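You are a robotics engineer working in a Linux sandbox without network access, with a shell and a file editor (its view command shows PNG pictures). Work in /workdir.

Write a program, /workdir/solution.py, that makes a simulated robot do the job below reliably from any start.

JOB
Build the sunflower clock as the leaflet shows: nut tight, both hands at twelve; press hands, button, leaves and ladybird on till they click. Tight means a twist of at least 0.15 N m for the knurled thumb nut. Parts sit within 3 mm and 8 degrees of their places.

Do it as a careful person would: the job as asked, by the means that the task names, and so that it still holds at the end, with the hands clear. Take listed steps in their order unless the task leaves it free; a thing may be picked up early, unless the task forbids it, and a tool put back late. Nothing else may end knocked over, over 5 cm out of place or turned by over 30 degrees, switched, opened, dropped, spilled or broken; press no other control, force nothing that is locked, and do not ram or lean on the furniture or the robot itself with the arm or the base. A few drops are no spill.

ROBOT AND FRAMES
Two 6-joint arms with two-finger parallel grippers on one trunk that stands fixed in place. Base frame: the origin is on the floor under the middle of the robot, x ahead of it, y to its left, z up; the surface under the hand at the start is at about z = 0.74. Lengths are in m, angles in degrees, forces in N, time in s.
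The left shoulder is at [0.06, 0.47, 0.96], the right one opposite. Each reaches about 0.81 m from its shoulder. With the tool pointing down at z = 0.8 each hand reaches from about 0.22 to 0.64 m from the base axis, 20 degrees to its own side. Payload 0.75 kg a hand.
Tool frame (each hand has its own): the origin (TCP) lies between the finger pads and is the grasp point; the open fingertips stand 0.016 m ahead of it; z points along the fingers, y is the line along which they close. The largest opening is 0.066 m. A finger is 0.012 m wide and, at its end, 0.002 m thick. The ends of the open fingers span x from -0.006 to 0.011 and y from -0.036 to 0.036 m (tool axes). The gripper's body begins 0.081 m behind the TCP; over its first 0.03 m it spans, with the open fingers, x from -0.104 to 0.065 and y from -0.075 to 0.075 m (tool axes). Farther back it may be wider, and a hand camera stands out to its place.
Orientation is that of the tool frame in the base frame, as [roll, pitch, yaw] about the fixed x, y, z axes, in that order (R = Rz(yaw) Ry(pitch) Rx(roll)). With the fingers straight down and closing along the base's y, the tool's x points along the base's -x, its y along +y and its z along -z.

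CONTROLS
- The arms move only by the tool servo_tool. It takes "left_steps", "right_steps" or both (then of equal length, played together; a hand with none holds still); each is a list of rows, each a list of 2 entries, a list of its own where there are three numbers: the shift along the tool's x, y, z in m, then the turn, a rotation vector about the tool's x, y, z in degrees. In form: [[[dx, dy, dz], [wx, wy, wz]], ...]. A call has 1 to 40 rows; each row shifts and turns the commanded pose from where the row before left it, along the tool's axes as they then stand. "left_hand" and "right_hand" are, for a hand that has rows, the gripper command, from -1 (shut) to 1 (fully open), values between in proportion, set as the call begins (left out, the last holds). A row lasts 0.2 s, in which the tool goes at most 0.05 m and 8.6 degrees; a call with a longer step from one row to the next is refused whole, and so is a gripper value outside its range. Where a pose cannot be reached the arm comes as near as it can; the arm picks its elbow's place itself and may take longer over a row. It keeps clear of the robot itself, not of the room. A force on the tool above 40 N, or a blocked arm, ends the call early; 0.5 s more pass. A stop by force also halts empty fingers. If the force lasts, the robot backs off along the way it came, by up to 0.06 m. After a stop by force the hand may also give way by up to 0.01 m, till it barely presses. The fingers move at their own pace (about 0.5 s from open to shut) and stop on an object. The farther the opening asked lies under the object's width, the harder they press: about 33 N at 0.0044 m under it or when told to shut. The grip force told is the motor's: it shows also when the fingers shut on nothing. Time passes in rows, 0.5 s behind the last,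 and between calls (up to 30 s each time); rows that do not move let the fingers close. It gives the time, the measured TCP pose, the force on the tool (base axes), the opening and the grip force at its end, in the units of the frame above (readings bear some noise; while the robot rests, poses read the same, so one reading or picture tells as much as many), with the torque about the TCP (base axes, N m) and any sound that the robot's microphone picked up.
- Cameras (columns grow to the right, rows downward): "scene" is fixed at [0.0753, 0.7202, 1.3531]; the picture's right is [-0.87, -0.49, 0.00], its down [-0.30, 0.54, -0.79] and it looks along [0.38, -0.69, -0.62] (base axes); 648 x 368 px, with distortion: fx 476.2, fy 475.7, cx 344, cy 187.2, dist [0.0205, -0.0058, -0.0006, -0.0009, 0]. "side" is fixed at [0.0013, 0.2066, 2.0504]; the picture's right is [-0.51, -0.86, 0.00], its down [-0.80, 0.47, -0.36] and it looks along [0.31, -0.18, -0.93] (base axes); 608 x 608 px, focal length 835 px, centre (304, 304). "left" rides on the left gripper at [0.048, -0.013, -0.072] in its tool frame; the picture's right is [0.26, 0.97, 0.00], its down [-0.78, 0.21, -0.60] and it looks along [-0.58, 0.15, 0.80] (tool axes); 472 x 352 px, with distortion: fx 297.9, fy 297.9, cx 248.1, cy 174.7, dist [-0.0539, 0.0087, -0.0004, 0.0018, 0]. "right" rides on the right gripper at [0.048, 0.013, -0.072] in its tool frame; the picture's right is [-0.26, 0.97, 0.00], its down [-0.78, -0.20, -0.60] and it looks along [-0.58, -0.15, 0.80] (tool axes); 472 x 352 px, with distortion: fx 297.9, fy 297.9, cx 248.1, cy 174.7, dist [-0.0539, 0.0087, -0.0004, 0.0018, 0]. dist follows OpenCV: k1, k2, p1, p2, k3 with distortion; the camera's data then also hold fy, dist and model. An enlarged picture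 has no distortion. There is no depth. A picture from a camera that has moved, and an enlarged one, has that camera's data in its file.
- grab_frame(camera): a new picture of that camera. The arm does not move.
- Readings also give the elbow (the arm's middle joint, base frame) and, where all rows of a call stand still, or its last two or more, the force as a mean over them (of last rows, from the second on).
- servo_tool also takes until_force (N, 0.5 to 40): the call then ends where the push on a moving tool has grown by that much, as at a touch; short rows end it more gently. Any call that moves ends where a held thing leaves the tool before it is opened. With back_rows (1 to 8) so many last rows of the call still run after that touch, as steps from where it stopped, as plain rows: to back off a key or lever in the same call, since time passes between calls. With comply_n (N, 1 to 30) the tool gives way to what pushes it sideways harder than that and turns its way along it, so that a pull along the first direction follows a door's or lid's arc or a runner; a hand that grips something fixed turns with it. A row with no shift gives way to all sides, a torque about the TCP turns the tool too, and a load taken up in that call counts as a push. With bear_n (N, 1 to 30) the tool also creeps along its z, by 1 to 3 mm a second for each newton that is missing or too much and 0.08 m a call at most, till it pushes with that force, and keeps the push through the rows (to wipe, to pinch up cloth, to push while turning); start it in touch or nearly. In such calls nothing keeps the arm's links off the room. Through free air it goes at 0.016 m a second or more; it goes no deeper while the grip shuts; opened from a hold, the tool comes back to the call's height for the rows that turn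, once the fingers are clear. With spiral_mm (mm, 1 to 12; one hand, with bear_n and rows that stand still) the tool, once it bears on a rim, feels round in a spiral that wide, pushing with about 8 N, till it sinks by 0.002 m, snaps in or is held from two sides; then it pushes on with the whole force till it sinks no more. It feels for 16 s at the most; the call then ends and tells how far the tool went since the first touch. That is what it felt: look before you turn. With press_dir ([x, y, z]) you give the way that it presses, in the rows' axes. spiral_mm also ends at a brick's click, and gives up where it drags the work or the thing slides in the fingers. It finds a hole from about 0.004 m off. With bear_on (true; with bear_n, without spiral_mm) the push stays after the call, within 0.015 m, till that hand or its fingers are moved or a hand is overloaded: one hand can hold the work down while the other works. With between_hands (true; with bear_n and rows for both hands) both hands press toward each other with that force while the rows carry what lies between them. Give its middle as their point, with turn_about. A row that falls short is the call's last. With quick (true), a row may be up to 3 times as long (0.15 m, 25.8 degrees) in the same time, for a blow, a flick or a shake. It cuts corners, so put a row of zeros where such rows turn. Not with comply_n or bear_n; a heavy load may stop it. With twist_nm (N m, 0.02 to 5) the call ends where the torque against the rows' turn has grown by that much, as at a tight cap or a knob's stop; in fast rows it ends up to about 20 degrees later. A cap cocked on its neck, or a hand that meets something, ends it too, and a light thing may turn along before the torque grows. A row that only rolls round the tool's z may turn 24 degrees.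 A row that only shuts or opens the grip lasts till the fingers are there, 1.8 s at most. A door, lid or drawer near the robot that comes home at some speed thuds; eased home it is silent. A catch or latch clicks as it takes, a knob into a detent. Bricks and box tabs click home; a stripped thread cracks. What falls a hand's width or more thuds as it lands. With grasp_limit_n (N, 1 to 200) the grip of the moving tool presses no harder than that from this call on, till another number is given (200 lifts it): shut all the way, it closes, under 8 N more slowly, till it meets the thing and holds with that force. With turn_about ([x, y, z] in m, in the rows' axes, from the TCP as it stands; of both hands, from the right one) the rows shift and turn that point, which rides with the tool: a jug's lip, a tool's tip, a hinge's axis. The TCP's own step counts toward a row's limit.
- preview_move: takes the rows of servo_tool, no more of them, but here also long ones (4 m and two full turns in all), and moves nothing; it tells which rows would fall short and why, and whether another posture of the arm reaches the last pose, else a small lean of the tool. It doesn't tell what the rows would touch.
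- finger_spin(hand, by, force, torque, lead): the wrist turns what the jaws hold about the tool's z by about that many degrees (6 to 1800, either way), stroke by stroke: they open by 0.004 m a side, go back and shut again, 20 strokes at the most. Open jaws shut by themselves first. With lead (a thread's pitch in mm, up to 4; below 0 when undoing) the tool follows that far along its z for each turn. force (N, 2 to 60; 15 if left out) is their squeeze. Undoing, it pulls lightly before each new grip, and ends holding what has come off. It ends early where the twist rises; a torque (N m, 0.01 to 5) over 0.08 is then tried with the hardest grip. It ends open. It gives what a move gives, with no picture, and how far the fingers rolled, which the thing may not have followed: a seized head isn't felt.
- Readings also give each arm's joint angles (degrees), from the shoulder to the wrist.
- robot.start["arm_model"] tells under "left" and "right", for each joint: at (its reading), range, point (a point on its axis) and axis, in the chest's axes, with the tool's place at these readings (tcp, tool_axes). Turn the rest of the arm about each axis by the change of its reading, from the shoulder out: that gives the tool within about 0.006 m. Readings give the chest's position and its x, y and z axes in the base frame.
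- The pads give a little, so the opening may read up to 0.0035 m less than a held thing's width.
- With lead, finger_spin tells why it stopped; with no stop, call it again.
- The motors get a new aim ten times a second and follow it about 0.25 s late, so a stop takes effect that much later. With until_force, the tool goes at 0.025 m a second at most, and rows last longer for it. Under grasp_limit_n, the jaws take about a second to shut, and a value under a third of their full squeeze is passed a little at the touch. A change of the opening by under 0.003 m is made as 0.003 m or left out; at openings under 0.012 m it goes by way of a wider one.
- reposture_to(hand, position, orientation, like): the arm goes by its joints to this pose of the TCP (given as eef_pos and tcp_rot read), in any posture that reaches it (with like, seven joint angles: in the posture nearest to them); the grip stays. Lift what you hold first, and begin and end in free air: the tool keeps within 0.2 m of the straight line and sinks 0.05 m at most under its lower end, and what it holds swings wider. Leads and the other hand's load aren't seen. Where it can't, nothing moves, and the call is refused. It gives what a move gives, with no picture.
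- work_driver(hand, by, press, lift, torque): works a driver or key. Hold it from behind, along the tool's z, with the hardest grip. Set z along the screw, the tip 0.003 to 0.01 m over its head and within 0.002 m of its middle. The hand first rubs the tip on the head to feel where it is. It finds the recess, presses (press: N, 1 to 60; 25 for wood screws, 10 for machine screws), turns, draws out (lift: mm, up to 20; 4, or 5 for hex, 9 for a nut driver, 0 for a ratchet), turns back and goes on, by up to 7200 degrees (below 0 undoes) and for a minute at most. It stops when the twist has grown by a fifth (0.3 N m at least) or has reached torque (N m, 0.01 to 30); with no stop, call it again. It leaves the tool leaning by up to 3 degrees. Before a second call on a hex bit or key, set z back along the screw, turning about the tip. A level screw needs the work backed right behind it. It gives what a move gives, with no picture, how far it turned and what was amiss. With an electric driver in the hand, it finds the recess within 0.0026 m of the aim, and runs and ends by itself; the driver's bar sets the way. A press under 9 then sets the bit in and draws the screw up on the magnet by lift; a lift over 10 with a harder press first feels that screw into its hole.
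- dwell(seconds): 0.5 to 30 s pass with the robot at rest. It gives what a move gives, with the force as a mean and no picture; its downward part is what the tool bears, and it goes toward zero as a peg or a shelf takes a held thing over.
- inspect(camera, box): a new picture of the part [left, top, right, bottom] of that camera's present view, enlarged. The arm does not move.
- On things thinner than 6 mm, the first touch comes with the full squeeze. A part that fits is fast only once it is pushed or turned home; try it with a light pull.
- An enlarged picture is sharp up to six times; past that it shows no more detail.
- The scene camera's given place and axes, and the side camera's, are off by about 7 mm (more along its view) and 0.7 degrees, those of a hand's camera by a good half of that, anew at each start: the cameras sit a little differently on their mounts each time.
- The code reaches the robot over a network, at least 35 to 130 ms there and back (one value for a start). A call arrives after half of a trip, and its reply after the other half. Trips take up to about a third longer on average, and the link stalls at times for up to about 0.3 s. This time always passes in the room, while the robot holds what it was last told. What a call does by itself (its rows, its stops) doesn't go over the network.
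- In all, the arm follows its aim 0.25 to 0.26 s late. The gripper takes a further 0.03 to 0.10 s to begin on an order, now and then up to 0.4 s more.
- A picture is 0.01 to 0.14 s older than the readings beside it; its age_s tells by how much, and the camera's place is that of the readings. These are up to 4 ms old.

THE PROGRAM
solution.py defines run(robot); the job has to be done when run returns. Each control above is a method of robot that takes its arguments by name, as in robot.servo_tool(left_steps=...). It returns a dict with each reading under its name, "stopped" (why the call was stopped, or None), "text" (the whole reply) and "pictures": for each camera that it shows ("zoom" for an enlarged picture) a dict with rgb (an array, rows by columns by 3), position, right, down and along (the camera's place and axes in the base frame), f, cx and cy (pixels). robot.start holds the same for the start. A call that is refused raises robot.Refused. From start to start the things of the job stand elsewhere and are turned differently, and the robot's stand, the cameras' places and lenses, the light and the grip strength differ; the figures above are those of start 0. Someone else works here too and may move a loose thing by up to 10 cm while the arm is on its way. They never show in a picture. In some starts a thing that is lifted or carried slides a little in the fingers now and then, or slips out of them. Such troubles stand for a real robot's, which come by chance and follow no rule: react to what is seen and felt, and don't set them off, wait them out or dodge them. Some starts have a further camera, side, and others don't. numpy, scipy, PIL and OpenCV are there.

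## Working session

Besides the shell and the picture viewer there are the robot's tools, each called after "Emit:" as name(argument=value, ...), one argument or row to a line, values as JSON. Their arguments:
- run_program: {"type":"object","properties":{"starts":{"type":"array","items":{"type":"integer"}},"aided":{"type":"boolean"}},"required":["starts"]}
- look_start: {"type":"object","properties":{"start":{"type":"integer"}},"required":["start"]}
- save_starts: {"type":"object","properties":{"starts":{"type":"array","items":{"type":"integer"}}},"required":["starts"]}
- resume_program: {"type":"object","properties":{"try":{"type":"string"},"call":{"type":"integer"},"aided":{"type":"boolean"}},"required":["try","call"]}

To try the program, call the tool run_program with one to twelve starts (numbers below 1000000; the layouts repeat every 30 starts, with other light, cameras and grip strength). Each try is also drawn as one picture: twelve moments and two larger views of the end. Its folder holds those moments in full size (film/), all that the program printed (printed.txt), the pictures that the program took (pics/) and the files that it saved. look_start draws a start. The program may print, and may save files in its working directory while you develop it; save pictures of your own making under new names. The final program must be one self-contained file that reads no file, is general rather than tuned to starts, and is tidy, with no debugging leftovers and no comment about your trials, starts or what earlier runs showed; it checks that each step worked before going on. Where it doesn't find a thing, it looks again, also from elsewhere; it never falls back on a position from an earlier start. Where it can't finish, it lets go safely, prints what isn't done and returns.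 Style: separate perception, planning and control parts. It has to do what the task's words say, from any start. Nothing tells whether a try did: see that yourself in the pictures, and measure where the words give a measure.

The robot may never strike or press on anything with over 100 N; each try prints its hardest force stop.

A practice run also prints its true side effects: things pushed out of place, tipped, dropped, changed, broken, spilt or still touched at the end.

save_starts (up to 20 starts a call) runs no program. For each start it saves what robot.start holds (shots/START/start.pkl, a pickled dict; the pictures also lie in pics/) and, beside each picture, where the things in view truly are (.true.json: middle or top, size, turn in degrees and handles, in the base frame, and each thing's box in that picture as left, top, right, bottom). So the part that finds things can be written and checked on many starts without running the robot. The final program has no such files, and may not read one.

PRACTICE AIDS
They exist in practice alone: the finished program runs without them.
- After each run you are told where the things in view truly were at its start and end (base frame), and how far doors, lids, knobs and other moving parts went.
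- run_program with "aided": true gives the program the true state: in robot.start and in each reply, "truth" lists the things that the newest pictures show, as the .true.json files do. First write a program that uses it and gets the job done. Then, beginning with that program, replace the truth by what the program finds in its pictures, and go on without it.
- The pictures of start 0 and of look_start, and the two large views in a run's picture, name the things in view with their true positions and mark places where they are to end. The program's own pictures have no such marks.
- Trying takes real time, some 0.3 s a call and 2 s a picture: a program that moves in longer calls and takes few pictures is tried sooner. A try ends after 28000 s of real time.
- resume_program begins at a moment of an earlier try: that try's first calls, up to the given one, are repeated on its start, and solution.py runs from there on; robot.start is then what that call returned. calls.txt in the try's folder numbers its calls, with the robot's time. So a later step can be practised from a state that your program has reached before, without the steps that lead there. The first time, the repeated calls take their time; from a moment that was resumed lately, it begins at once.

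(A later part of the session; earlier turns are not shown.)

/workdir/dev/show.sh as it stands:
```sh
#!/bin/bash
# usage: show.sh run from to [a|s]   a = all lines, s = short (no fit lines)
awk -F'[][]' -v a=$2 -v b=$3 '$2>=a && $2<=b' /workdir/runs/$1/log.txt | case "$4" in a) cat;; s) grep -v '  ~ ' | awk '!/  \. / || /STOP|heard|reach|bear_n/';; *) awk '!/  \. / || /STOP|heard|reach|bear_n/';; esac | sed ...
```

```bash
cd /workdir; for s in 39 1 35 4 3 32; do echo "== $s"; grep -E 'inject|DROP|aloft|!!|found|on post|truth (numb|large)' runs/034_start$s/log.txt | cut -c1-210 | head -30; done
```

```text
== 39
[0] inject ['numbered petal ring', 'thumb nut', 'hour hand', 'button', 'ladybird']
[207]    found stal 0.94/1 larg 0.97/3 numb 0.96/3 seed 0.89/2 thum 0.86/1 hour 0.91/2 minu 0.96/1 butt 1.00/1 leaf 0.89/3 lady 0.93/2 offsets [ 1.6  0.2  0.3 -3.5 -1.7  3.4] [-1.2 -0.3  0.4  2.6  0.5 -0.4]
[333] !! setback step the stalk is not where it was
[334]    truth large petal ring [ -6.74 -46.51 108.  ] 0.0 tilt 1 age 0 mine [-63.97   1.29  17.25] 151.6 178.8
[489]    found stal 0.85/1 larg 0.95/3 numb 0.95/2 seed 0.90/2 thum 0.85/1 hour 0.95/2 minu 0.99/1 butt 0.90/0 leaf 0.88/3 lady 0.89/2 offsets [ 1.6  0.2  0.3 -3.5 -1.7  3.4] [-1.2 -0.3  0.4  2.6  0.5 -0.4]
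[601]    on post [ 0.   0.1 22.1] yaw 0.1 tilt 0.3
[602]    truth large petal ring [ 0.    0.67 22.  ] 0.0 tilt 0 age 0 mine [ 0.05  0.1  22.06] 0.1 0.3
[628] DROP numbered petal ring from 36 h 132 -> [-33.  87.  -8.] r 93 yaw 8 tilt 22 age 0
[628] !! setback step dropped
[629]    truth numbered petal ring [-32.74  87.09  -8.  ] 8.0 tilt 22 age 0 mine [-56.44  -0.5   16.21] 125.2 179.5
[863]    aloft numbered petal ring 0.96 [-32.9  85.7  27.7] yaw 8 tilt 22
[1352]    found stal 0.87/1 numb 0.96/36 seed 0.91/2 thum 0.00/1792 hour 0.95/2 minu 0.99/1 butt 0.87/2 leaf 0.88/3 lady 0.91/2 offsets [ 1.6  0.2  0.3 -3.5 -1.7  3.4] [-1.2 -0.3  0.4  2.6  0.5 -0.4]
[1450]    on post [-0.5 -0.3 32.6] yaw -0.7 tilt 0.1
[1451]    truth numbered petal ring [-0.25 -0.29 33.  ] -1.0 tilt 0 age 0 mine [-0.47 -0.27 32.57] -0.7 0.1
[1538]    on post [-0.1 -0.6 43.9] yaw 168.4 tilt 0.2
[1539] !! setback step the thumb nut is not to be seen
[1683]    found stal 0.88/1 thum 0.83/2 hour 0.95/2 minu 0.98/2 butt 0.90/1 leaf 0.86/2 lady 0.94/2 offsets [ 1.6  0.2  0.3 -3.5 -1.7  3.4] [-1.2 -0.3  0.4  2.6  0.5 -0.4]
[1706] DROP thumb nut from 74 h 134 -> [-73. 101.   0.] r 124 yaw -85 tilt 180 age 0
[1706] !! setback step dropped
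[1944]    found stal 0.30/2 thum 0.85/0 hour 0.95/2 minu 0.99/1 butt 0.92/1 leaf 0.87/3 lady 0.94/2 offsets [ 1.6  0.2  0.3 -3.5 -1.7  3.4] [-1.2 -0.3  0.4  2.6  0.5 -0.4]
[1983] !! setback step the stalk is not where it was
[2229]    found stal 0.30/2 thum 0.85/1 hour 0.96/2 minu 0.98/2 butt 0.85/1 leaf 0.88/3 lady 0.91/2 offsets [ 1.6  0.2  0.3 -3.5 -1.7  3.4] [-1.2 -0.3  0.4  2.6  0.5 -0.4]
[2258] !! setback step the stalk is not where it was
[2260]    truth large petal ring [-0.25 -0.29 22.  ] 2.0 tilt 0 age 0 mine [-0.  0. 22.] 0.1 0.0
[2260]    truth numbered petal ring [-1.86  5.31 32.  ] 12.0 tilt 7 age 0 mine [-0.44 -0.35 32.91] -0.6 0.0
== 1
[0] inject ['numbered petal ring', 'thumb nut', 'hour hand', 'minute hand', 'button', 'leaf pair', 'ladybird']
[213]    found stal 0.94/2 larg 0.97/4 numb 0.97/2 seed 0.95/3 thum 0.85/2 hour 0.96/1 minu 0.97/2 butt 0.95/2 leaf 0.93/3 lady 1.00/4 offsets [ 1.   0.2  0.2 -2.  -1.7 -1.8] [ 0.6  0.3  0.2 -1.6 -0.7  2.4]
[271] !! setback place_stalk a move has ended early
[407]    found stal 0.93/2 larg 0.96/3 numb 0.96/2 seed 0.96/3 thum 0.83/1 hour 0.96/1 minu 1.00/2 butt 0.96/2 leaf 0.89/2 lady 1.00/4 offsets [ 1.   0.2  0.2 -2.  -1.7 -1.8] [ 0.6  0.3  0.2 -1.6 -0.7  2.4]
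[498]    on post [-0.5  0.4 22. ] yaw -0.3 tilt 0.1
[499]    truth large petal ring [-1.04  0.41 22.  ] 0.0 tilt 0 age 0 mine [-0.52  0.45 21.99] -0.3 0.1
[525] DROP numbered petal ring from 51 h 133 -> [-125.   27.   -6.] r 128 yaw 22 tilt 16 age 0
[525] !! setback step dropped
[526]    truth numbered petal ring [-125.24   27.03   -6.  ] 22.0 tilt 16 age 0 mine [-56.79  -0.17  14.45] 161.8 179.3
[705]    aloft numbered petal ring 0.95 [-124.1   27.7   20.2] yaw 21 tilt 16
[719]    found stal 0.86/1 numb 0.95/26 seed 0.94/3 thum 0.84/2 hour 0.96/3 minu 0.99/1 butt 0.93/2 leaf 0.88/2 lady 1.00/4 offsets [ 1.   0.2  0.2 -2.  -1.7 -1.8] [ 0.6  0.3  0.2 -1.6 -0.7  2.4]
[801]    on post [ 0.  -0.1 32.6] yaw -1.3 tilt 0.2
[802]    truth numbered petal ring [-0.07  0.19 33.  ] 1.0 tilt 0 age 0 mine [ 0.02 -0.08 32.57] -1.3 0.2
[896]    on post [-0.1  0.1 44. ] yaw -104.3 tilt 0.1
[918] !! setback step the thumb nut has slid
[1074]    found stal 0.83/2 thum 0.84/2 hour 0.97/2 minu 1.00/1 butt 0.93/2 leaf 0.88/2 lady 1.00/4 offsets [ 1.   0.2  0.2 -2.  -1.7 -1.8] [ 0.6  0.3  0.2 -1.6 -0.7  2.4]
[1096] DROP thumb nut from 68 h 135 -> [  1. 151.   0.] r 151 yaw -93 tilt 180 age 0
[1096] !! setback step dropped
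[1306]    found stal 0.30/2 thum 0.87/2 hour 0.96/2 minu 0.98/1 butt 0.91/2 leaf 0.88/2 lady 1.00/4 offsets [ 1.   0.2  0.2 -2.  -1.7 -1.8] [ 0.6  0.3  0.2 -1.6 -0.7  2.4]
[1333] !! setback step the stalk is not where it was
[1575]    found stal 0.30/2 thum 0.83/3 hour 0.97/2 minu 0.99/1 butt 0.93/2 leaf 0.89/2 lady 1.00/4 offsets [ 1.   0.2  0.2 -2.  -1.7 -1.8] [ 0.6  0.3  0.2 -1.6 -0.7  2.4]
[1602] !! setback step the stalk is not where it was
[1604]    truth large petal ring [-0.29 -0.79 22.  ] 0.0 tilt 0 age 0 mine [ 0.  0. 22.] -0.3 0.0
[1604]    truth numbered petal ring [ 0.53  7.23 31.  ] 1.0 tilt 8 age 0 mine [ 0.16 -0.15 32.96] -0.1 0.0
== 35
[0] inject ['large petal ring', 'thumb nut', 'hour hand']
[205]    found stal 0.95/3 larg 0.97/3 numb 0.96/2 seed 0.90/1 thum 0.78/1 hour 0.97/2 minu 0.98/2 butt 1.00/2 leaf 0.90/3 lady 1.00/3 offsets [ 1.3  0.5 -0.  -2.8 -1.2 -1.2] [-0.6  0.1  0.2  0.6  0.1 -3.6]
[284] DROP large petal ring from 0 h 132 -> [ 7. -0.  2.] r 7 yaw -3 tilt 22 age 0
[284] !! setback step dropped
[285]    truth large petal ring [ 7.  -0.3  2. ] -3.0 tilt 22 age 0 mine [-62.72  -0.17  15.77] -110.2 179.3
[464]    aloft large petal ring 0.54 [ 3.3  0.7 40. ] yaw 177 tilt 22
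[485]    aloft large petal ring 0.90 [ 3.6  0.5 39.4] yaw -3 tilt 22
[596]    found stal 0.30/1 larg 0.90/38 numb 0.96/1 seed 0.89/3 thum 0.76/1 hour 0.92/2 minu 0.99/2 butt 0.95/1 leaf 0.88/3 lady 0.96/2 offsets [ 1.3  0.5 -0.  -2.8 -1.2 -1.2] [-0.6  0.1  0.2  0.6  0.1 -3.6]
[610]    on post [ 4.4 -0.3 38.9] yaw -3.3 tilt 21.8
[619]    on post [ 4.4 -0.3 38.9] yaw -3.3 tilt 21.8
[623]    on post [ 4.4 -0.3 38.9] yaw -3.3 tilt 21.8
[623] !! setback take the large petal ring is not where it was
[624]    truth large petal ring [ 7.  -0.3  2. ] -3.0 tilt 22 age 0 mine [ 4.38 -0.3  38.93] -3.3 21.8
[847]    found stal 0.30/2 numb 0.95/1 seed 0.87/3 thum 0.80/1 hour 0.96/2 minu 0.99/2 butt 0.98/1 leaf 0.88/3 lady 0.96/2 offsets [ 1.3  0.5 -0.  -2.8 -1.2 -1.2] [-0.6  0.1  0.2  0.6  0.1 -3.6]
[861]    on post [ 4.3 -0.  38.8] yaw -3.3 tilt 21.7
[870]    on post [ 4.3 -0.  38.8] yaw -3.3 tilt 21.7
[874]    on post [ 4.3 -0.  38.8] yaw -3.3 tilt 21.7
[874] !! setback take the large petal ring is not where it was
[875]    truth large petal ring [ 7.  -0.3  2. ] -3.0 tilt 22 age 0 mine [ 4.34 -0.02 38.8 ] -3.3 21.7
[876]    truth large petal ring [ 7.  -0.3  2. ] -3.0 tilt 22 age 0 mine [ 4.34 -0.02 38.8 ] -3.3 21.7
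== 4
[0] inject ['large petal ring', 'numbered petal ring', 'thumb nut', 'leaf pair']
[211]    found stal 0.94/2 larg 0.96/1 numb 0.95/1 seed 0.88/2 thum 0.82/1 hour 0.95/3 minu 0.99/1 butt 0.90/1 leaf 0.88/2 lady 0.95/1 offsets [-0.7 -0.1  0.2  1.4  0.3 -2. ] [ 0.5 -0.1  0.4 -1.1 -1.2  1.8]
[295] DROP large petal ring from 59 h 136 -> [-77. -13.  -9.] r 78 yaw -25 tilt 17 age 0
[295] !! setback step dropped
[296]    truth large petal ring [-76.55 -13.43  -9.  ] -25.0 tilt 17 age 0 mine [-64.7    0.42  15.55] 91.3 178.5
[495]    aloft large petal ring 0.94 [-74.3 -13.2  24. ] yaw -23 tilt 17
[509]    found stal 0.85/1 larg 0.94/33 numb 0.93/2 seed 0.86/2 thum 0.84/1 hour 0.94/2 minu 0.99/1 butt 0.89/0 leaf 0.87/1 lady 0.98/1 offsets [-0.7 -0.1  0.2  1.4  0.3 -2. ] [ 0.5 -0.1  0.4 -1.1 -1.2  1.8]
[611]    on post [-0.3 -0.4 22. ] yaw 0.3 tilt 0.2
[612]    truth large petal ring [ 0.88 -0.24 22.  ] 0.0 tilt 0 age 0 mine [-0.33 -0.35 22.01] 0.3 0.2
[643] DROP numbered petal ring from 0 h 133 -> [ 8.  0. 30.] r 8 yaw 1 tilt 7 age 0
[643] !! setback step dropped
[644]    truth numbered petal ring [ 8.15  0.26 30.  ] 1.0 tilt 7 age 0 mine [-56.67  -0.03  16.28] -162.5 179.4
[845]    aloft numbered petal ring 0.54 [ 7.5 -0.2 42.1] yaw -179 tilt 7
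[862]    aloft numbered petal ring 0.84 [ 7.1 -0.9 41.6] yaw 1 tilt 7
[991]    found stal 0.30/1 numb 0.84/12 seed 0.86/2 thum 0.84/1 hour 0.93/2 minu 0.99/1 butt 0.81/1 leaf 0.86/1 lady 0.98/1 offsets [-0.7 -0.1  0.2  1.4  0.3 -2. ] [ 0.5 -0.1  0.4 -1.1 -1.2  1.8]
[1005]    on post [ 6.8 -0.4 41.6] yaw 1.3 tilt 7.4
[1014]    on post [ 6.8 -0.4 41.6] yaw 1.3 tilt 7.4
[1018]    on post [ 6.8 -0.4 41.6] yaw 1.3 tilt 7.4
[1018] !! setback take the numbered petal ring is not where it was
[1019]    truth numbered petal ring [ 8.15  0.26 30.  ] 1.0 tilt 7 age 0 mine [ 6.77 -0.38 41.6 ] 1.3 7.4
[1196]    found stal 0.88/2 seed 0.93/2 thum 0.86/1 hour 0.94/3 minu 0.99/2 butt 0.89/1 leaf 0.86/1 lady 0.96/1 offsets [-0.7 -0.1  0.2  1.4  0.3 -2. ] [ 0.5 -0.1  0.4 -1.1 -1.2  1.8]
[1210]    on post [ 6.7 -0.2 41.6] yaw 1.3 tilt 7.4
[1219]    on post [ 6.7 -0.2 41.6] yaw 1.3 tilt 7.4
[1223]    on post [ 6.7 -0.2 41.6] yaw 1.3 tilt 7.4
[1223] !! setback take the numbered petal ring is not where it was
[1224]    truth numbered petal ring [ 8.15  0.26 30.  ] 1.0 tilt 7 age 0 mine [ 6.72 -0.17 41.56] 1.3 7.4
[1225]    truth large petal ring [ 0.88 -0.24 22.  ] 0.0 tilt 0 age 0 mine [-0.56 -0.34 22.03] 0.4 0.0
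[1225]    truth numbered petal ring [ 8.15  0.26 30.  ] 1.0 tilt 7 age 0 mine [ 6.72 -0.17 41.56] 1.3 7.4
== 3
[0] inject ['numbered petal ring', 'seed disc', 'thumb nut', 'hour hand', 'button', 'ladybird']
[215]    found stal 0.95/2 larg 0.96/1 numb 0.96/3 seed 0.95/2 thum 0.87/2 hour 0.96/1 minu 0.97/3 butt 0.97/3 leaf 0.88/2 lady 1.00/2 offsets [ 0.9  0.1  0.3 -2.7 -0.4 -0.7] [-0.2  0.1  0.2  1.3 -0.6 -0.7]
[376]    on post [ 0.4 -0.1 22.1] yaw 0.1 tilt 0.1
[377]    truth large petal ring [ 0.93  0.18 22.  ] 0.0 tilt 0 age 0 mine [ 0.41 -0.14 22.07] 0.1 0.1
[403] DROP numbered petal ring from 0 h 134 -> [ 8. -3. 28.] r 9 yaw 0 tilt 8 age 0
[403] !! setback step dropped
[404]    truth numbered petal ring [ 8.45 -2.72 28.  ] 0.0 tilt 8 age 0 mine [-57.45  -0.29  15.16] 61.1 179.3
[553]    aloft numbered petal ring 0.79 [ 7.  -2.8 41.7] yaw 1 tilt 8
[641]    found stal 0.30/2 numb 0.79/14 seed 0.94/2 thum 0.84/1 hour 0.92/1 minu 0.96/3 butt 0.94/2 leaf 0.87/2 lady 0.95/1 offsets [ 0.9  0.1  0.3 -2.7 -0.4 -0.7] [-0.2  0.1  0.2  1.3 -0.6 -0.7]
[655]    on post [ 6.  -1.2 41.3] yaw 1.4 tilt 7.7
[664]    on post [ 6.  -1.2 41.3] yaw 1.4 tilt 7.7
[668]    on post [ 6.  -1.2 41.3] yaw 1.4 tilt 7.7
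[668] !! setback take the numbered petal ring is not where it was
[669]    truth numbered petal ring [ 8.45 -2.72 28.  ] 0.0 tilt 8 age 0 mine [ 5.98 -1.18 41.34] 1.4 7.7
[818]    found stal 0.76/3 seed 0.95/1 thum 0.83/2 hour 0.93/1 minu 0.98/2 butt 0.96/3 leaf 0.88/2 lady 0.95/1 offsets [ 0.9  0.1  0.3 -2.7 -0.4 -0.7] [-0.2  0.1  0.2  1.3 -0.6 -0.7]
[832]    on post [ 4.5 -0.5 40.6] yaw 2.6 tilt 8.3
[841]    on post [ 4.5 -0.5 40.6] yaw 2.6 tilt 8.3
[845]    on post [ 4.5 -0.5 40.6] yaw 2.6 tilt 8.3
[845] !! setback take the numbered petal ring is not where it was
[846]    truth numbered petal ring [ 8.45 -2.72 28.  ] 0.0 tilt 8 age 0 mine [ 4.47 -0.51 40.64] 2.6 8.3
[847]    truth large petal ring [ 0.93  0.18 22.  ] 0.0 tilt 0 age 0 mine [-1.2   0.05 22.03] 0.5 0.1
[847]    truth numbered petal ring [ 8.45 -2.72 28.  ] 0.0 tilt 8 age 0 mine [ 4.47 -0.51 40.64] 2.6 8.3
== 32
[0] inject ['large petal ring', 'numbered petal ring', 'thumb nut', 'hour hand', 'minute hand', 'ladybird']
[197]    found stal 0.94/3 larg 0.96/4 numb 0.96/3 seed 0.89/3 thum 0.81/2 hour 0.89/3 minu 0.98/4 butt 0.86/3 leaf 0.99/3 lady 0.94/3 offsets [ 0.2  0.2 -0.2 -1.2  1.2  1.6] [-0.8 -0.1  0.4  2.8  0.2 -0.9]
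[258] DROP large petal ring from 0 h 106 -> [-5. -8.  8.] r 10 yaw -3 tilt 17 age 0
[258] !! setback step dropped
[259]    truth large petal ring [-4.9  -8.21  8.  ] -3.0 tilt 17 age 0 mine [-62.88  -0.12  17.08] 31.2 179.3
[428]    aloft large petal ring 0.69 [-1.9 -4.7 41.8] yaw -2 tilt 17
[437]    aloft large petal ring 0.92 [-2.4 -4.9 41.6] yaw -2 tilt 18
[542]    found stal 0.30/3 larg 0.92/34 numb 0.94/3 seed 0.91/2 thum 0.90/2 hour 0.90/2 minu 0.88/4 butt 0.95/3 leaf 0.90/3 lady 0.94/3 offsets [ 0.2  0.2 -0.2 -1.2  1.2  1.6] [-0.8 -0.1  0.4  2.8  0.2 -0.9]
[556]    on post [-2.4 -4.9 41.6] yaw -2.2 tilt 17.6
[556] !! setback inspect_seat the large petal ring is not on its post
[557]    truth large petal ring [-4.9  -8.21  8.  ] -3.0 tilt 17 age 0 mine [    0.     0. -1000.] 0.0 0.0
[740]    aloft large petal ring 0.68 [-2.2 -5.  41.9] yaw -2 tilt 17
[749]    aloft large petal ring 0.91 [-2.3 -5.  41.9] yaw -2 tilt 18
[870]    found stal 0.30/3 larg 0.91/34 numb 0.94/3 seed 0.89/3 thum 0.83/2 hour 0.88/2 minu 0.87/5 butt 0.94/3 leaf 0.89/3 lady 0.92/3 offsets [ 0.2  0.2 -0.2 -1.2  1.2  1.6] [-0.8 -0.1  0.4  2.8  0.2 -0.9]
[884]    on post [-2.3 -5.  41.9] yaw -2.1 tilt 17.7
[884] !! setback inspect_seat the large petal ring is not on its post
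[885]    truth large petal ring [-4.9  -8.21  8.  ] -3.0 tilt 17 age 0 mine [    0.     0. -1000.] 0.0 0.0
[886]    truth large petal ring [-4.9  -8.21  8.  ] -3.0 tilt 17 age 0 mine [    0.     0. -1000.] 0.0 0.0
```

```bash
cd /workdir; for s in 31 7 53 2; do echo "== $s"; grep -E 'inject|DROP|aloft|!!|found|truth (seed|thum|hour)' runs/034_start$s/log.txt | cut -c1-170 | head -30; done; ls runs/034_start31 runs/034_start31/film
```

```text
== 31
[0] inject ['seed disc', 'thumb nut', 'hour hand', 'button', 'leaf pair']
[199]    found stal 0.96/2 larg 0.97/3 numb 0.96/2 seed 0.96/3 thum 0.87/1 hour 0.97/2 minu 0.98/1 butt 0.97/3 leaf 0.93/2 lady 1.00/4 offsets [ 1.   0.3 -0.1 -2.  -1.4 -
[429] DROP seed disc from 23 h 105 -> [-15. -16.  34.] r 22 yaw -13 tilt 55 age 0
[429] !! setback step dropped
[430]    truth seed disc [-15.06 -15.85  34.  ] -13.0 tilt 55 age 0 mine [ 3.65  0.31 18.39] -46.3 178.5
[579]    aloft seed disc 0.58 [-19.8 -24.1  77.7] yaw 167 tilt 21
[695]    found stal 0.89/1 seed 0.58/45 thum 0.87/2 hour 0.97/2 minu 0.99/1 butt 0.93/3 leaf 0.89/2 lady 1.00/4 offsets [ 1.   0.3 -0.1 -2.  -1.4 -1.8] [ 0.6  0.3  0.4 -1
[708] !! setback take the seed disc is lost from sight
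[709]    truth seed disc [-15.06 -15.85  34.  ] -13.0 tilt 55 age 0 mine [327.99  21.69 805.54] 0.4 24.8
[866]    aloft seed disc 0.53 [-20.6 -26.7  80.7] yaw 166 tilt 20
[984]    found stal 0.90/1 seed 0.53/48 thum 0.88/3 hour 0.97/2 minu 0.99/1 butt 0.87/3 leaf 0.89/2 lady 1.00/4 offsets [ 1.   0.3 -0.1 -2.  -1.4 -1.8] [ 0.6  0.3  0.4 -1
[991] !! setback take the seed disc is not where it was
[992]    truth seed disc [-15.06 -15.85  34.  ] -13.0 tilt 55 age 0 mine [330.81  34.24 820.66] -1.3 20.5
[993]    truth seed disc [-15.06 -15.85  34.  ] -13.0 tilt 55 age 0 mine [330.81  34.24 820.66] -1.3 20.5
== 7
[0] inject ['seed disc', 'thumb nut', 'leaf pair']
[215]    found stal 0.94/4 larg 0.97/5 numb 0.96/5 seed 0.91/6 thum 0.83/5 hour 0.96/3 minu 0.97/5 butt 0.85/4 leaf 0.91/4 lady 0.97/5 offsets [-0.8 -0.4  0.8  0.8  0.3 -
[350] !! setback take the numbered petal ring is not where it was
[496]    found stal 0.87/3 numb 0.96/7 seed 0.95/6 thum 0.86/5 hour 0.99/5 minu 0.96/5 butt 1.00/5 leaf 0.86/4 lady 0.97/4 offsets [-0.8 -0.4  0.8  0.8  0.3 -2.7] [-0.8 -
[611] DROP seed disc from 14 h 135 -> [-73. -53. -11.] r 90 yaw -34 tilt 118 age 0
[611] !! setback step dropped
[612]    truth seed disc [-72.71 -53.09 -11.  ] -34.0 tilt 118 age 0 mine [ 3.46  0.35 17.81] -127.3 179.0
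[997]    found stal 0.79/3 seed 0.00/1778 thum 0.83/5 hour 0.98/5 minu 0.97/6 butt 1.00/5 leaf 0.87/4 lady 0.99/4 offsets [-0.8 -0.4  0.8  0.8  0.3 -2.7] [-0.8 -0.2  0.5 
[997] !! setback step the seed disc is not to be seen
[998]    truth seed disc [-72.71 -53.09 -11.  ] -34.0 tilt 118 age 0 mine [    0.     0. -1000.] 0.0 0.0
[1385]    found stal 0.79/4 seed 0.00/1778 thum 0.84/6 hour 0.88/5 minu 0.98/6 butt 1.00/4 leaf 0.86/4 lady 0.99/4 offsets [-0.8 -0.4  0.8  0.8  0.3 -2.7] [-0.8 -0.2  0.5
[1385] !! setback step the seed disc is not to be seen
[1386]    truth seed disc [-72.71 -53.09 -11.  ] -34.0 tilt 118 age 0 mine [    0.     0. -1000.] 0.0 0.0
[1387]    truth seed disc [-72.71 -53.09 -11.  ] -34.0 tilt 118 age 0 mine [    0.     0. -1000.] 0.0 0.0
== 53
[0] inject ['thumb nut', 'hour hand', 'leaf pair']
[181]    found stal 0.94/10 larg 0.97/8 numb 0.96/10 seed 0.87/9 thum 0.84/11 hour 0.99/10 minu 0.97/10 butt 0.92/10 leaf 0.88/9 lady 1.00/8 offsets [-1.1 -0.1  0.2  3.  
[261] !! setback place_stalk a move has ended early
[395]    found stal 0.93/9 larg 0.95/9 numb 0.95/11 seed 0.92/9 thum 0.83/10 hour 0.96/9 minu 0.97/9 butt 0.88/10 leaf 0.88/8 lady 1.00/9 offsets [-1.1 -0.1  0.2  3.  -2.
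[402] !! setback take the stalk is not where it was
[542]    found stal 0.89/8 larg 0.94/9 numb 0.96/10 seed 0.91/9 thum 0.83/11 hour 0.96/9 minu 0.97/9 butt 0.93/10 leaf 0.90/8 lady 1.00/8 offsets [-1.1 -0.1  0.2  3.  -2.
[803]    truth seed disc [-0.82  1.39 44.  ] -64.0 tilt 0 age 0 mine [-0.4  0.6 44.2] 45.8 0.1
[829] DROP thumb nut from 0 h 133 -> [-0.  0. 61.] r 0 yaw -165 tilt 0 age 0
[829] !! setback step dropped
[830]    truth thumb nut [-0.07  0.19 61.  ] -165.0 tilt 0 age 0 mine [ 4.19 -0.09 19.14] -2.7 178.5
[1082]    aloft thumb nut 0.81 [ 0.2 -1.  60.4] yaw 165 tilt 2
[1093]    found stal 0.84/11 thum 0.81/10 hour 0.97/9 minu 0.96/9 butt 0.87/9 leaf 0.87/8 lady 1.00/8 offsets [-1.1 -0.1  0.2  3.  -2.3 -0.3] [ 0.4 -0.   0.5 -1.1 -3.7  2
[1108]    truth thumb nut [-0.07  0.19 61.  ] -165.0 tilt 0 age 0 mine [-0.01 -0.16 60.85] 164.7 0.6
[1364]    truth thumb nut [-0.07  0.19 56.  ] 96.0 tilt 0 age 0 mine [ 0.  0. 56.] 172.1 0.0
[1434] DROP hour hand from 35 h 97 -> [-24.  -3.  41.] r 24 yaw 94 tilt 90 age 0
[1434] !! setback step dropped
[1435]    truth hour hand [-24.06  -2.81  41.  ] 94.0 tilt 90 age 0 mine [ 2.98  0.27 19.81] 113.2 179.5
[1712]    found stal 0.81/10 hour 0.00/1810 minu 0.98/9 butt 0.88/10 leaf 0.89/8 lady 1.00/8 offsets [-1.1 -0.1  0.2  3.  -2.3 -0.3] [ 0.4 -0.   0.5 -1.1 -3.7  2.2]
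[1712] !! setback step the hour hand is not to be seen
[1713]    truth hour hand [-24.06  -2.81  41.  ] 94.0 tilt 90 age 0 mine [    0.     0. -1000.] 0.0 0.0
[1992]    found stal 0.80/11 hour 0.00/1810 minu 0.96/9 butt 0.98/10 leaf 0.88/8 lady 1.00/8 offsets [-1.1 -0.1  0.2  3.  -2.3 -0.3] [ 0.4 -0.   0.5 -1.1 -3.7  2.2]
[1992] !! setback step the hour hand is not to be seen
[1993]    truth hour hand [-24.06  -2.81  41.  ] 94.0 tilt 90 age 0 mine [    0.     0. -1000.] 0.0 0.0
[1994]    truth seed disc [-0.07  0.19 44.  ] -65.0 tilt 0 age 0 mine [ 0.09  0.2  44.09] 46.0 0.0
[1994]    truth thumb nut [-0.07  0.19 56.  ] 96.0 tilt 0 age 0 mine [ 0.  0. 56.] 172.1 0.0
[1994]    truth hour hand [-24.06  -2.81  41.  ] 94.0 tilt 90 age 0 mine [    0.     0. -1000.] 0.0 0.0
== 2
[0] inject ['seed disc', 'thumb nut', 'hour hand', 'leaf pair']
[199]    found stal 0.96/3 larg 0.97/3 numb 0.95/3 seed 0.87/2 thum 0.79/1 hour 0.91/2 minu 0.96/4 butt 0.95/3 leaf 0.95/4 lady 0.95/3 offsets [ 0.3  0.1 -0.  -1.3  1.   
[420] DROP seed disc from 0 h 134 -> [-0.  0. 44.] r 0 yaw -116 tilt 0 age 0
[420] !! setback step dropped
[421]    truth seed disc [-0.07  0.19 44.  ] -116.0 tilt 0 age 0 mine [ 3.11  0.22 19.73] 142.6 179.0
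[602]    aloft seed disc 0.83 [-0.4 -1.1 43.9] yaw 165 tilt 1
[614]    found stal 0.82/2 seed 0.83/3 thum 0.80/2 hour 0.89/2 minu 0.97/4 butt 0.85/3 leaf 0.86/3 lady 1.00/3 offsets [ 0.3  0.1 -0.  -1.3  1.   1.7] [-0.9 -0.1  0.2  2.
[629]    truth seed disc [-0.07  0.19 44.  ] -116.0 tilt 0 age 0 mine [-0.08 -0.07 43.94] 165.3 0.1
[684] DROP thumb nut from 37 h 103 -> [-34. -14.  42.] r 37 yaw 90 tilt 32 age 0
[684] !! setback step dropped
[685]    truth thumb nut [-34.02 -13.52  42.  ] 90.0 tilt 32 age 0 mine [ 3.22 -0.04 18.57] 134.8 179.0
[1408]    found stal 0.80/4 thum 0.00/1822 hour 0.88/2 minu 0.97/4 butt 0.95/3 leaf 0.86/3 lady 1.00/3 offsets [ 0.3  0.1 -0.  -1.3  1.   1.7] [-0.9 -0.1  0.2  2.9  0.4 -
[1408] !! setback step the thumb nut is not to be seen
[1409]    truth thumb nut [-34.02 -13.52  42.  ] 90.0 tilt 32 age 0 mine [    0.     0. -1000.] 0.0 0.0
[2085]    aloft thumb nut 0.50 [-293.7  135.9   42.3] yaw 174 tilt 33
[2132]    found stal 0.79/3 thum 0.50/297 hour 0.91/2 minu 0.96/4 butt 0.93/3 leaf 0.91/3 lady 1.00/3 offsets [ 0.3  0.1 -0.  -1.3  1.   1.7] [-0.9 -0.1  0.2  2.9  0.4 -1
[2132] !! setback relay there is no place for the thumb nut
[2133]    truth thumb nut [-34.02 -13.52  42.  ] 90.0 tilt 32 age 0 mine [665.   -61.68 782.28] 7.7 33.2
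[2134]    truth seed disc [ 0.9  -0.04 44.  ] -116.0 tilt 0 age 0 mine [-0.08 -0.07 43.94] 165.3 0.1
[2134]    truth thumb nut [-34.02 -13.52  42.  ] 90.0 tilt 32 age 0 mine [665.   -61.68 782.28] 7.7 33.2
runs/034_start31:
calls.txt
film
film.png
log.txt
moves.pkl
ov
pics
printed.txt
rec
solution.py
state_0338_large.pkl
state_0405_numbered.pkl

runs/034_start31/film:
00_0s.png
01_45s.png
02_101s.png
03_158s.png
04_235s.png
05_354s.png
06_474s.png
07_584s.png
08_723s.png
09_830s.png
10_1083s.png
11_1102s.png
```

```bash
cd /workdir; cat src/35_plan.py
```

```text
# =============================================================================
# Planning: grips, places and ways
# =============================================================================

@dataclass
class Move:
    """One arm takes a part and sets it down at the goal, a pose on the table or on the stalk."""
    cost: float
    arm: object
    pinch: Pinch
    hold: np.ndarray        # the tool's pose in the part's frame
    goal: np.ndarray = None


def hold_of(pinch, tilt):
    """The tool's pose in the part's frame; a tilt leans the camera's side down, which lengthens the reach."""
    over = flat_pose(*np.array([pinch.x, pinch.y, pinch.z]) * MM, pinch.bearing * DEG)
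    lean = pose_of(np.sin(tilt * DEG) * np.array([-4, 0, 5]) * MM, turn((0, tilt * DEG, 0)))
    return over @ lean @ HANGING @ pose_of(-FINGERTIPS)


def opening_for(pinch):
    return (pinch.width + (11 if pinch.width > 45 else 18)) * MM


def footprint(kind, pose):
    return apply(pose, kind.rim)


def bulk(pose):
    """Points spread over the body and the wrist of a hand at that pose."""
    body = itertools.product(np.linspace(-104, 66, 6), np.linspace(-75, 75, 5), (-81, -130))
    return apply(pose, np.array([*body, *box_corners((-40, 40), (-40, 40), (-40, -170, -210))]) * MM)


def deck_gap(pose, opening):
    """How much nearer the robot would let a hand come to its deck, whose edge runs along y."""
    half = np.array([(2, opening / 2 / MM + 4, -26), (-4, 54, -72), (3, 54, -92), (34, 6, -87), (15, 24, -162)]) * MM
    beyond = apply(pose, np.vstack([half, half * [1, -1, 1]]))[:, ::2] - DECK_EDGE
    return (norm(np.maximum(beyond, 0)) + np.minimum(beyond.max(1), 0)).min() - 15 * MM


def clock_footprint(pose, waiting=LADYBIRD):
    """The table that the clock covers by the time that the waiting part is built in."""
    spread = [kind for kind in (RING, LEAVES) if kind is RING or STEPS.index(kind) < STEPS.index(waiting)]
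    return np.vstack([footprint(STALK, pose)] + [footprint(kind, pose @ kind.seat_pose()) for kind in spread])


def room_map(point_sets):
    """For each cell of the table, how far it is from the nearest of the points."""
    free = np.ones(MAP_SHAPE, np.uint8)
    for points in point_sets:
        free[cells_of(points)] = 0
    return cv2.distanceTransform(free, cv2.DIST_L2, 5) * CELL


def shortfall(value, wanted, step):
    return (np.maximum(wanted - value, 0) / step) ** 2


def cheapest(moves):
    return min((move for move in moves if np.isfinite(move.cost)), key=lambda move: move.cost, default=None)


class Planner:
    """Chooses where the clock is built, which hand takes a part and how, and where parts wait.

    It only uses the table within the outline of where the kit lay at first, and takes a leaning card to stand
    right behind that.
    """
    FINGERS = {side: (finger_shape(side), finger_root(side)) for side in (-1, 1)}
    EASY_REACH, FAR_REACH = 0.54, 0.57
    STRANGER_HEIGHTS = (0.02, 0.04, 0.06)
    CLOCK_MARGIN = 16 * MM

    def __init__(self, scene):
        self.scene, self.arms = scene, scene.arms
        points = np.vstack([footprint(part.kind, part.pose)[:, :2] for part in scene.known()])
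        self.area = ConvexHull(points).equations
        ys = np.arange(-0.45, 0.6, 0.015)
        far = self.area[self.area[:, 0] > 0.7]
        xs = (-(np.outer(ys, far[:, 1]) + far[:, 2]) / far[:, 0]).min(1).clip(0.55, points[:, 0].max()) + 0.025
        self.card = np.vstack([np.c_[xs + 0.5 * h, ys, np.full(len(ys), TABLE_Z + h)] for h in np.arange(0, 0.27, 0.02)])
        self.stem_side = 1 if scene.parts[LEAVES].pose[1, 3] >= 0 else -1
        self.site = scene.stalk.pose

    # -- what a pose costs ------------------------------------------------------------------------------------------

    def obstacles(self, without=None, riders=False):
        """Points on all that stands about but one part, and but what rides on that unless asked for."""
        strangers = self.scene.strangers
        columns = [np.c_[strangers, np.full(len(strangers), TABLE_Z + h)] for h in self.STRANGER_HEIGHTS]
        left_out = [without, *(self.scene.riding(without.frame) if without and not riders else ())]
        parts = [footprint(part.kind, part.pose) for part in self.scene.known() if part not in left_out]
        return np.vstack([self.card, *columns, *parts])

    def clearance(self, arm, pose, opening, obstacles):
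        """How far the hand at that pose stays from the obstacles, and its body from the table and the robot's deck."""
        points = apply(inverse(pose), obstacles[norm(obstacles - pose[:3, 3]) < 0.2])
        gaps = [apply(pose, block.corners)[:, 2] - TABLE_Z + 5 * MM for block in (PALM, CAMERA_HOUSING)]
        gaps += [block.distance(points) for block in (PALM, CAMERA_HOUSING)]
        for side, blocks in self.FINGERS.items():
            gaps += [block.distance(points - [0, side * opening / 2, 0]) for block in blocks]
        return min(np.concatenate(gaps).min(), deck_gap(arm.as_read(pose), opening))

    @staticmethod
    def strain(arm, pose):
        """Grows as the arm nears the end of its reach or has to roll its forearm."""
        joints = arm.kinematics.rough_posture(pose) - arm.bias * [0, 1, 1, 0, 0, 0]
        leeway = arm.kinematics.leeway(joints)
        sideways = abs(pose[:3, 2] @ heading(bearing_of(pose[:3, 3] - arm.kinematics.shoulder) + np.pi / 2))
        roll = np.arctan2(sideways, abs(np.sin(joints[4])) + 0.1)
        if leeway < -1 * DEG or roll > 55 * DEG:
            return np.inf
        return shortfall(leeway, 15 * DEG, 6 * DEG) + shortfall(leeway, 5 * DEG, 2 * DEG) + (roll / (40 * DEG)) ** 2

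    def cost(self, arm, pose, opening, obstacles):
        strain = self.strain(arm, pose)
        if np.isinf(strain):
            return strain
        clearance = self.clearance(arm, pose, opening, obstacles)
        return strain + shortfall(clearance, 14 * MM, 8 * MM) + shortfall(clearance, 3 * MM, 2 * MM)

    def grips(self, part, tilts):
        """The ways to take the part, the best first."""
        obstacles, moves = self.obstacles(part, riders=True), []
        probes = footprint(part.kind, part.pose)[::len(part.kind.rim) // 12]
        hiders = [other for other in self.scene.known() if other not in self.scene.group(part)]
        covers = [footprint(rider.kind, rider.frame.local)[:, :2] / MM for rider in self.scene.riding(part.frame)]
        pinches = [p for p in part.kind.pinches if all(norm(cover - (p.x, p.y)).min() > 25 for cover in covers)]
        for arm, pinch, tilt in itertools.product(self.arms, pinches, tilts):
            hold = hold_of(pinch, tilt)
            cost = self.cost(arm, part.pose @ hold, opening_for(pinch), obstacles) + (tilt / 25) ** 2 + pinch.cost
            if np.isfinite(cost):
                unseen = hidden(probes, apply(part.pose @ hold, arm.camera.local[:3, 3]), hiders).mean()
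                moves.append(Move(cost + 4 * unseen, arm, pinch, hold))
        return sorted(moves, key=lambda move: move.cost)

    def transfer(self, part, goals, tilts):
        """The best way to bring the part to one of the goals with a single grip."""
        obstacles, grips, moves = self.obstacles(part), self.grips(part, tilts), []
        for arm in self.arms:
            for grip in [grip for grip in grips if grip.arm is arm][:1 if part.kind.period == 0 else None]:
                moves += [replace(grip, goal=goal, cost=grip.cost + self.cost(
                    arm, goal @ grip.hold, grip.pinch.width * MM + 6 * MM, obstacles)) for goal in goals]
        return cheapest(moves)

    def mounting(self, part):
        """The best way to take the part and put it on the stalk."""
        seat = self.scene.stalk.pose @ part.kind.seat_pose()
        goals = [seat @ flat_pose(0, 0, 0, angle * DEG) for angle in range(0, 360, part.kind.period or 15)]
        return self.transfer(part, goals, (0, 12, 22) if part.kind in (RING, DIAL) else (0,))

    # -- places on the table ----------------------------------------------------------------------------------------

    def overhang(self, points):
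        return (points[..., :2] @ self.area[:, :2].T + self.area[:, 2]).max((-1, -2))

    def waiting(self):
        return [part for part in self.scene.known() if part.loose and part is not self.scene.stalk]

    @staticmethod
    def gap(part, points):
        return look_up(room_map([points]), footprint(part.kind, part.pose)).min()

    def awkwardness(self, pose):
        """Small where both hands reach straight down on the shaft, and the hand on the leaves' side along the stem."""
        reach = max(self.reaches(pose, NUT).values())
        stem = self.stem_side * wrap(yaw_of(pose) - np.pi / 2)
        stem_end = apply(pose, (0, STEM_END.y * MM, 0))
        return (shortfall(-reach, -0.53, 0.02) + (wrap(stem - 103 * DEG) / (7 * DEG)) ** 2
                + shortfall(stem_end[0], 0.28, 0.01))

    def reaches(self, site, kind):
        """How far each arm has to reach for the part's place on a clock that lies there."""
        seat = apply(site, np.array(kind.seat or (0, 0, 0)) * MM)
        return {arm: norm((seat - arm.kinematics.shoulder)[:2]) for arm in self.arms}

    def stalk_is_handy(self, kind):
        """Whether the stalk lies well for that step. After the nut, one hand's reach is enough."""
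        if STEPS.index(kind) > STEPS.index(NUT):
            return min(self.reaches(self.scene.stalk.pose, kind).values()) < self.FAR_REACH
        return self.awkwardness(self.scene.stalk.pose) < 5

    def choose_site(self):
        """Where the stalk is to lie: handy, and with few parts in the way."""
        rooms = {part: room_map([footprint(part.kind, part.pose)]) for part in self.waiting()}
        strangers = room_map([self.scene.strangers])

        def cost(pose):
            moved = sum(1 + (part.radius / 0.05) ** 2 for part, room in rooms.items()
                        if look_up(room, clock_footprint(pose, part.kind)).min() < self.CLOCK_MARGIN)
            return (self.awkwardness(pose) + moved + shortfall(-self.overhang(footprint(STALK, pose)), -5 * MM, 7 * MM)
                    + shortfall(look_up(strangers, clock_footprint(pose)).min(), 0.03, 5 * MM))

        sites = [flat_pose(x, y, TABLE_Z, self.stem_side * stem * DEG + np.pi / 2) for x in np.arange(0.28, 0.395, 0.01)
                 for y in np.arange(-0.05, 0.055, 0.01) for stem in (98, 103, 108)]
        self.site = min((site for site in sites if self.awkwardness(site) < 1.5), key=cost)

    def builders(self, kind):
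        """The arms that reach the part's place on the clock."""
        reaches = self.reaches(self.site, kind)
        return [arm for arm in self.arms if reaches[arm] < max(min(reaches.values()), self.FAR_REACH) + MM]

    def parking(self, part, reserved=(), may_displace=False):
        """The best way to set the part down at a free place, from which it can be built in or is nearer to that."""
        kind, others = part.kind, [other for other in self.scene.known() if other not in self.scene.group(part)]
        small = [other for other in others if may_displace and other.radius < 0.04 and other.loose]
        kept = [footprint(other.kind, other.pose) for other in others if other not in small]
        room = room_map([*kept, self.scene.strangers, *reserved])
        if kind is not STALK:
            room = np.minimum(room, room_map([clock_footprint(self.site, kind)]) - self.CLOCK_MARGIN + 5 * MM)
        small_rooms = [room_map([footprint(other.kind, other.pose)]) for other in small]
        places = np.array([(x, y, TABLE_Z) for x in np.arange(0.2, 0.65, 0.012) for y in np.arange(-0.35, 0.5, 0.012)])
        places = places[self.overhang(places[:, None]) < 0]
        outline = kind.rim[::max(1, len(kind.rim) // 150)]
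        pinched = np.mean([(pinch.x, pinch.y, 0) for pinch in kind.pinches], axis=0) * MM
        wanted = 0.012 if part.radius > 0.05 else 0.028
        grips, obstacles, moves = self.grips(part, (0, 15, 25, 33, 40, 46, 52)), self.obstacles(part), []
        for arm in self.arms:
            shoulder = arm.kinematics.shoulder
            for grip in [grip for grip in grips if grip.arm is arm][:5]:
                for spin in (0,) if kind.period == 0 else (0, -25, 25):
                    yaws = (yaw_of(part.pose) + spin * DEG + np.arctan2(*(places - shoulder).T[1::-1])
                            - bearing_of(part.pose[:3, 3] - shoulder))
                    turns = Rotation.from_rotvec(np.outer(yaws, UP)).as_matrix()
                    points, fingertips, wrists = (places[:, None] + np.einsum('nij,kj->nki', turns, local) for local in (
                        outline, [pinched], [grip.hold[:3, 3] - arm.kinematics.lengths[2] * grip.hold[:3, 2]]))
                    reach = np.min([norm((fingertips[:, 0] - builder.kinematics.shoulder)[:, :2])
                                    for builder in self.builders(kind)], axis=0)
                    gap = look_up(room, points).min(1)
                    costs = (np.maximum(reach - self.EASY_REACH, 0) / 0.01 + shortfall(gap, wanted, 8 * MM)
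                             + np.where(gap < 6 * MM, np.inf, 0) + shortfall(-self.overhang(points), 0, 6 * MM)
                             + sum(2.0 * (look_up(other, points).min(1) < wanted) for other in small_rooms)
                             + shortfall(places[:, 0], 0.285, 0.015) + norm(places - part.pose[:3, 3]) / 0.1)
                    stretch = norm(wrists[:, 0] - shoulder)
                    ranks = costs + shortfall(-stretch, -0.55, 0.015) + shortfall(stretch, 0.3, 0.03)
                    for best in np.argsort(ranks)[:4]:
                        goal = pose_of(places[best], turns[best])
                        cost = self.cost(arm, goal @ grip.hold, opening_for(grip.pinch), obstacles)
                        moves.append(replace(grip, goal=goal, cost=grip.cost + costs[best] + cost))
        return cheapest(moves)

    # -- ways -------------------------------------------------------------------------------------------------------

    def way(self, arm, goal, load=None):
        """Joint angles that go up, across and down to the goal, as low as is clear of everything."""
        obstacles = np.vstack([self.obstacles(load), *(bulk(other.pose) for other in self.arms if other is not arm)])
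        carried = load and Block(apply(load.frame.local, load.hull) / MM)
        low_points = np.vstack([FINGERTIPS[None]] + ([carried.corners] if load else []))

        def raised(pose, height):
            return shifted(pose, UP * max(0, TABLE_Z + height - apply(pose, low_points)[:, 2].min()))

        def clearance(joints):
            pose = arm.true_pose(joints)
            gap = self.clearance(arm, pose, arm.gap, obstacles)
            return min(gap, carried.distance(apply(inverse(pose), obstacles)).min()) if load else gap

        options = []
        for height, timing in itertools.product((0.045, 0.075, 0.135) if load else (0.135,), (1, 0.35, 3)):
            rise, above = arm.line(raised(arm.pose, height)), raised(goal, height)
            first, last = rise[-1], arm.joints_for(above)
            across = []
            for share in np.linspace(0, 1, int(np.abs((last - first) / [1, 1, 2, 3, 3, 3]).max() / (4 * DEG)) + 2)[1:]:
                joints = first + (last - first) * np.r_[[share] * 5, share ** timing]
                pose = arm.true_pose(joints)
                level = (1 - share) * arm.true_pose(first)[2, 3] + share * above[2, 3]
                across.append(arm.joints_for(shifted(pose, UP * (level - pose[2, 3])), joints))
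            gap = min(clearance(joints) for joints in across)
            options.append((min(gap, 15 * MM), -len(options), rise + across + arm.line(goal, across[-1])))
            if gap >= 15 * MM:
                break
        return max(options)[2]

    def lookout(self, arm, target, busy):
        """A pose from which the camera sees the target from the side, clear of the other hand at its busy poses."""
        obstacles = np.vstack([self.obstacles(), *map(bulk, busy)])
        hiders = [body for body in self.scene.hiders() if body not in arm.bodies]
        probes = target + np.c_[circle(0.012, 8), np.zeros(8)]
        options = []
        for swing, distance, dip in itertools.product(range(-45, 46, 15), (0.29, 0.32, 0.35), (20, 28)):
            toward = heading(bearing_of(arm.kinematics.shoulder - target) + swing * DEG)
            rotation = turn(UP * bearing_of(toward)) @ turn((0, 20 * DEG, 0)) @ HANGING[:3, :3]
            camera = target + distance * (np.cos(dip * DEG) * toward + np.sin(dip * DEG) * UP)
            pose = pose_of(camera - rotation @ (arm.camera.local[:3, 3] * [1, 0, 1]), rotation)
            cramped = shortfall(self.clearance(arm, pose, FULL_OPENING, obstacles), 30 * MM, 10 * MM)
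            options.append(Move(self.strain(arm, pose) + cramped + 3 * hidden(probes, camera, hiders).mean()
                                + (swing / 45) ** 2 + (distance - 0.29) / 0.05 + (dip - 20) / 8, arm, None, None, pose))
        return cheapest(options).goal

    @staticmethod
    def viewpoint(arm, x, y, z, inward=0, tilt=-10):
        """A pose that faces ahead or so many degrees inward, with y counted toward the arm's own side."""
        side = np.sign(arm.kinematics.shoulder[1])
        return flat_pose(x, side * y, z, np.pi - side * inward * DEG) @ pose_of(rotation=turn((0, tilt * DEG, 0))) @ HANGING
```

```bash
cd /workdir; dev/show.sh 034_start1 213 272 | cut -c1-220 | tail -32; echo; dev/show.sh 034_start53 240 262 | cut -c1-220 | tail -12
```

```text
[213] found stal 0.94/2 larg 0.97/4 numb 0.97/2 seed 0.95/3 thum 0.85/2 hour 0.96/1 minu 0.97/2 butt 0.95/2 leaf 0.93/3 lady 1.00/4 offsets [1. 0.2 0.2 -2. -1.7 -1.8] [0.
[213] >> step large petal ring
[213] >> place_stalk large petal ring
[213] >> relay thumb nut
[213] >> take thumb nut right tilt 0 cost 0.9
[218] ~ sight_thumb 0.72 tries 2
[220] settled [-0. -0.3 0.3] 1.0
[222] ~ sight_thumb 0.79 tries 1
[227] settled [0.2 -0.6 0.1] 1.1
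[229] ~ sight_thumb 0.69 tries 1
[232] ~ sight_thumb 0.55 tries 2
[235] ~ sight_held_thumb 0.79 tries 1
[235] hold [1.1 -0.4 1.4 -0.8 -1.8 0.1] gap 25.2
[239] ~ sight_held_thumb 0.77 tries 1
[239] hold [1.1 -0.4 1.5 -0.9 -1.8 0.2] gap 25.2
[239] >> set_down thumb nut right tilt 0 cost 0.9
[244] ~ sight_thumb 0.77 tries 1
[244] >> take stalk left tilt 0 cost 1.8
[251] ~ sight_stalk 0.93 tries 1
[253] settled [0.3 0.9 -1.1] 0.8
[255] ~ sight_stalk 0.92 tries 1
[261] settled [0.4 0.3 0.7] 0.8
[263] ~ sight_stalk 0.83 tries 1
[266] ~ sight_stalk 0.59 tries 2
[269] ~ sight_held_stalk 0.68 tries 1
[269] hold [-0.7 3.4 -1.7 0.4 -0.2 0.] gap 28.3
[271] . servo_ l 16 t 262.40 F [-2.2, 2.0, -0.2] M [-0.04, -0.09, 0.01] gap 0.00 STOP stopped in row 11 (left hand): the held thing left the tool; the commanded pose is n
[271] !! setback place_stalk a move has ended early
[272] truth stalk [373.8 11.78 740.] -136.00 tilt 0 mine [363.53 1.72 784.29] -142.49
[272] >> let_go left

[243] ~ sight_stalk 0.93 tries 1
[244] settled [-1.5 0. 0.2] 0.1
[246] ~ sight_stalk 0.89 tries 1
[251] settled [0. -0.1 -0.3] 0.4
[253] ~ sight_stalk 0.85 tries 1
[256] ~ sight_stalk 0.66 tries 1
[259] ~ sight_held_stalk 0.71 tries 1
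[259] hold [-0.1 1.4 -0.6 0.3 -0.5 -0.1] gap 28.1
[261] . servo_ l 20 t 252.80 F [3.1, -2.1, 0.9] M [0.14, 0.08, 0.01] gap 0.00 STOP stopped in row 9 (left hand): the held thing left the tool; the commanded pose is now t
[261] !! setback place_stalk a move has ended early
[262] truth stalk [340.41 73.76 740.] 139.00 tilt 0 mine [342.65 51.28 784.57] 147.92
[262] >> let_go left
```

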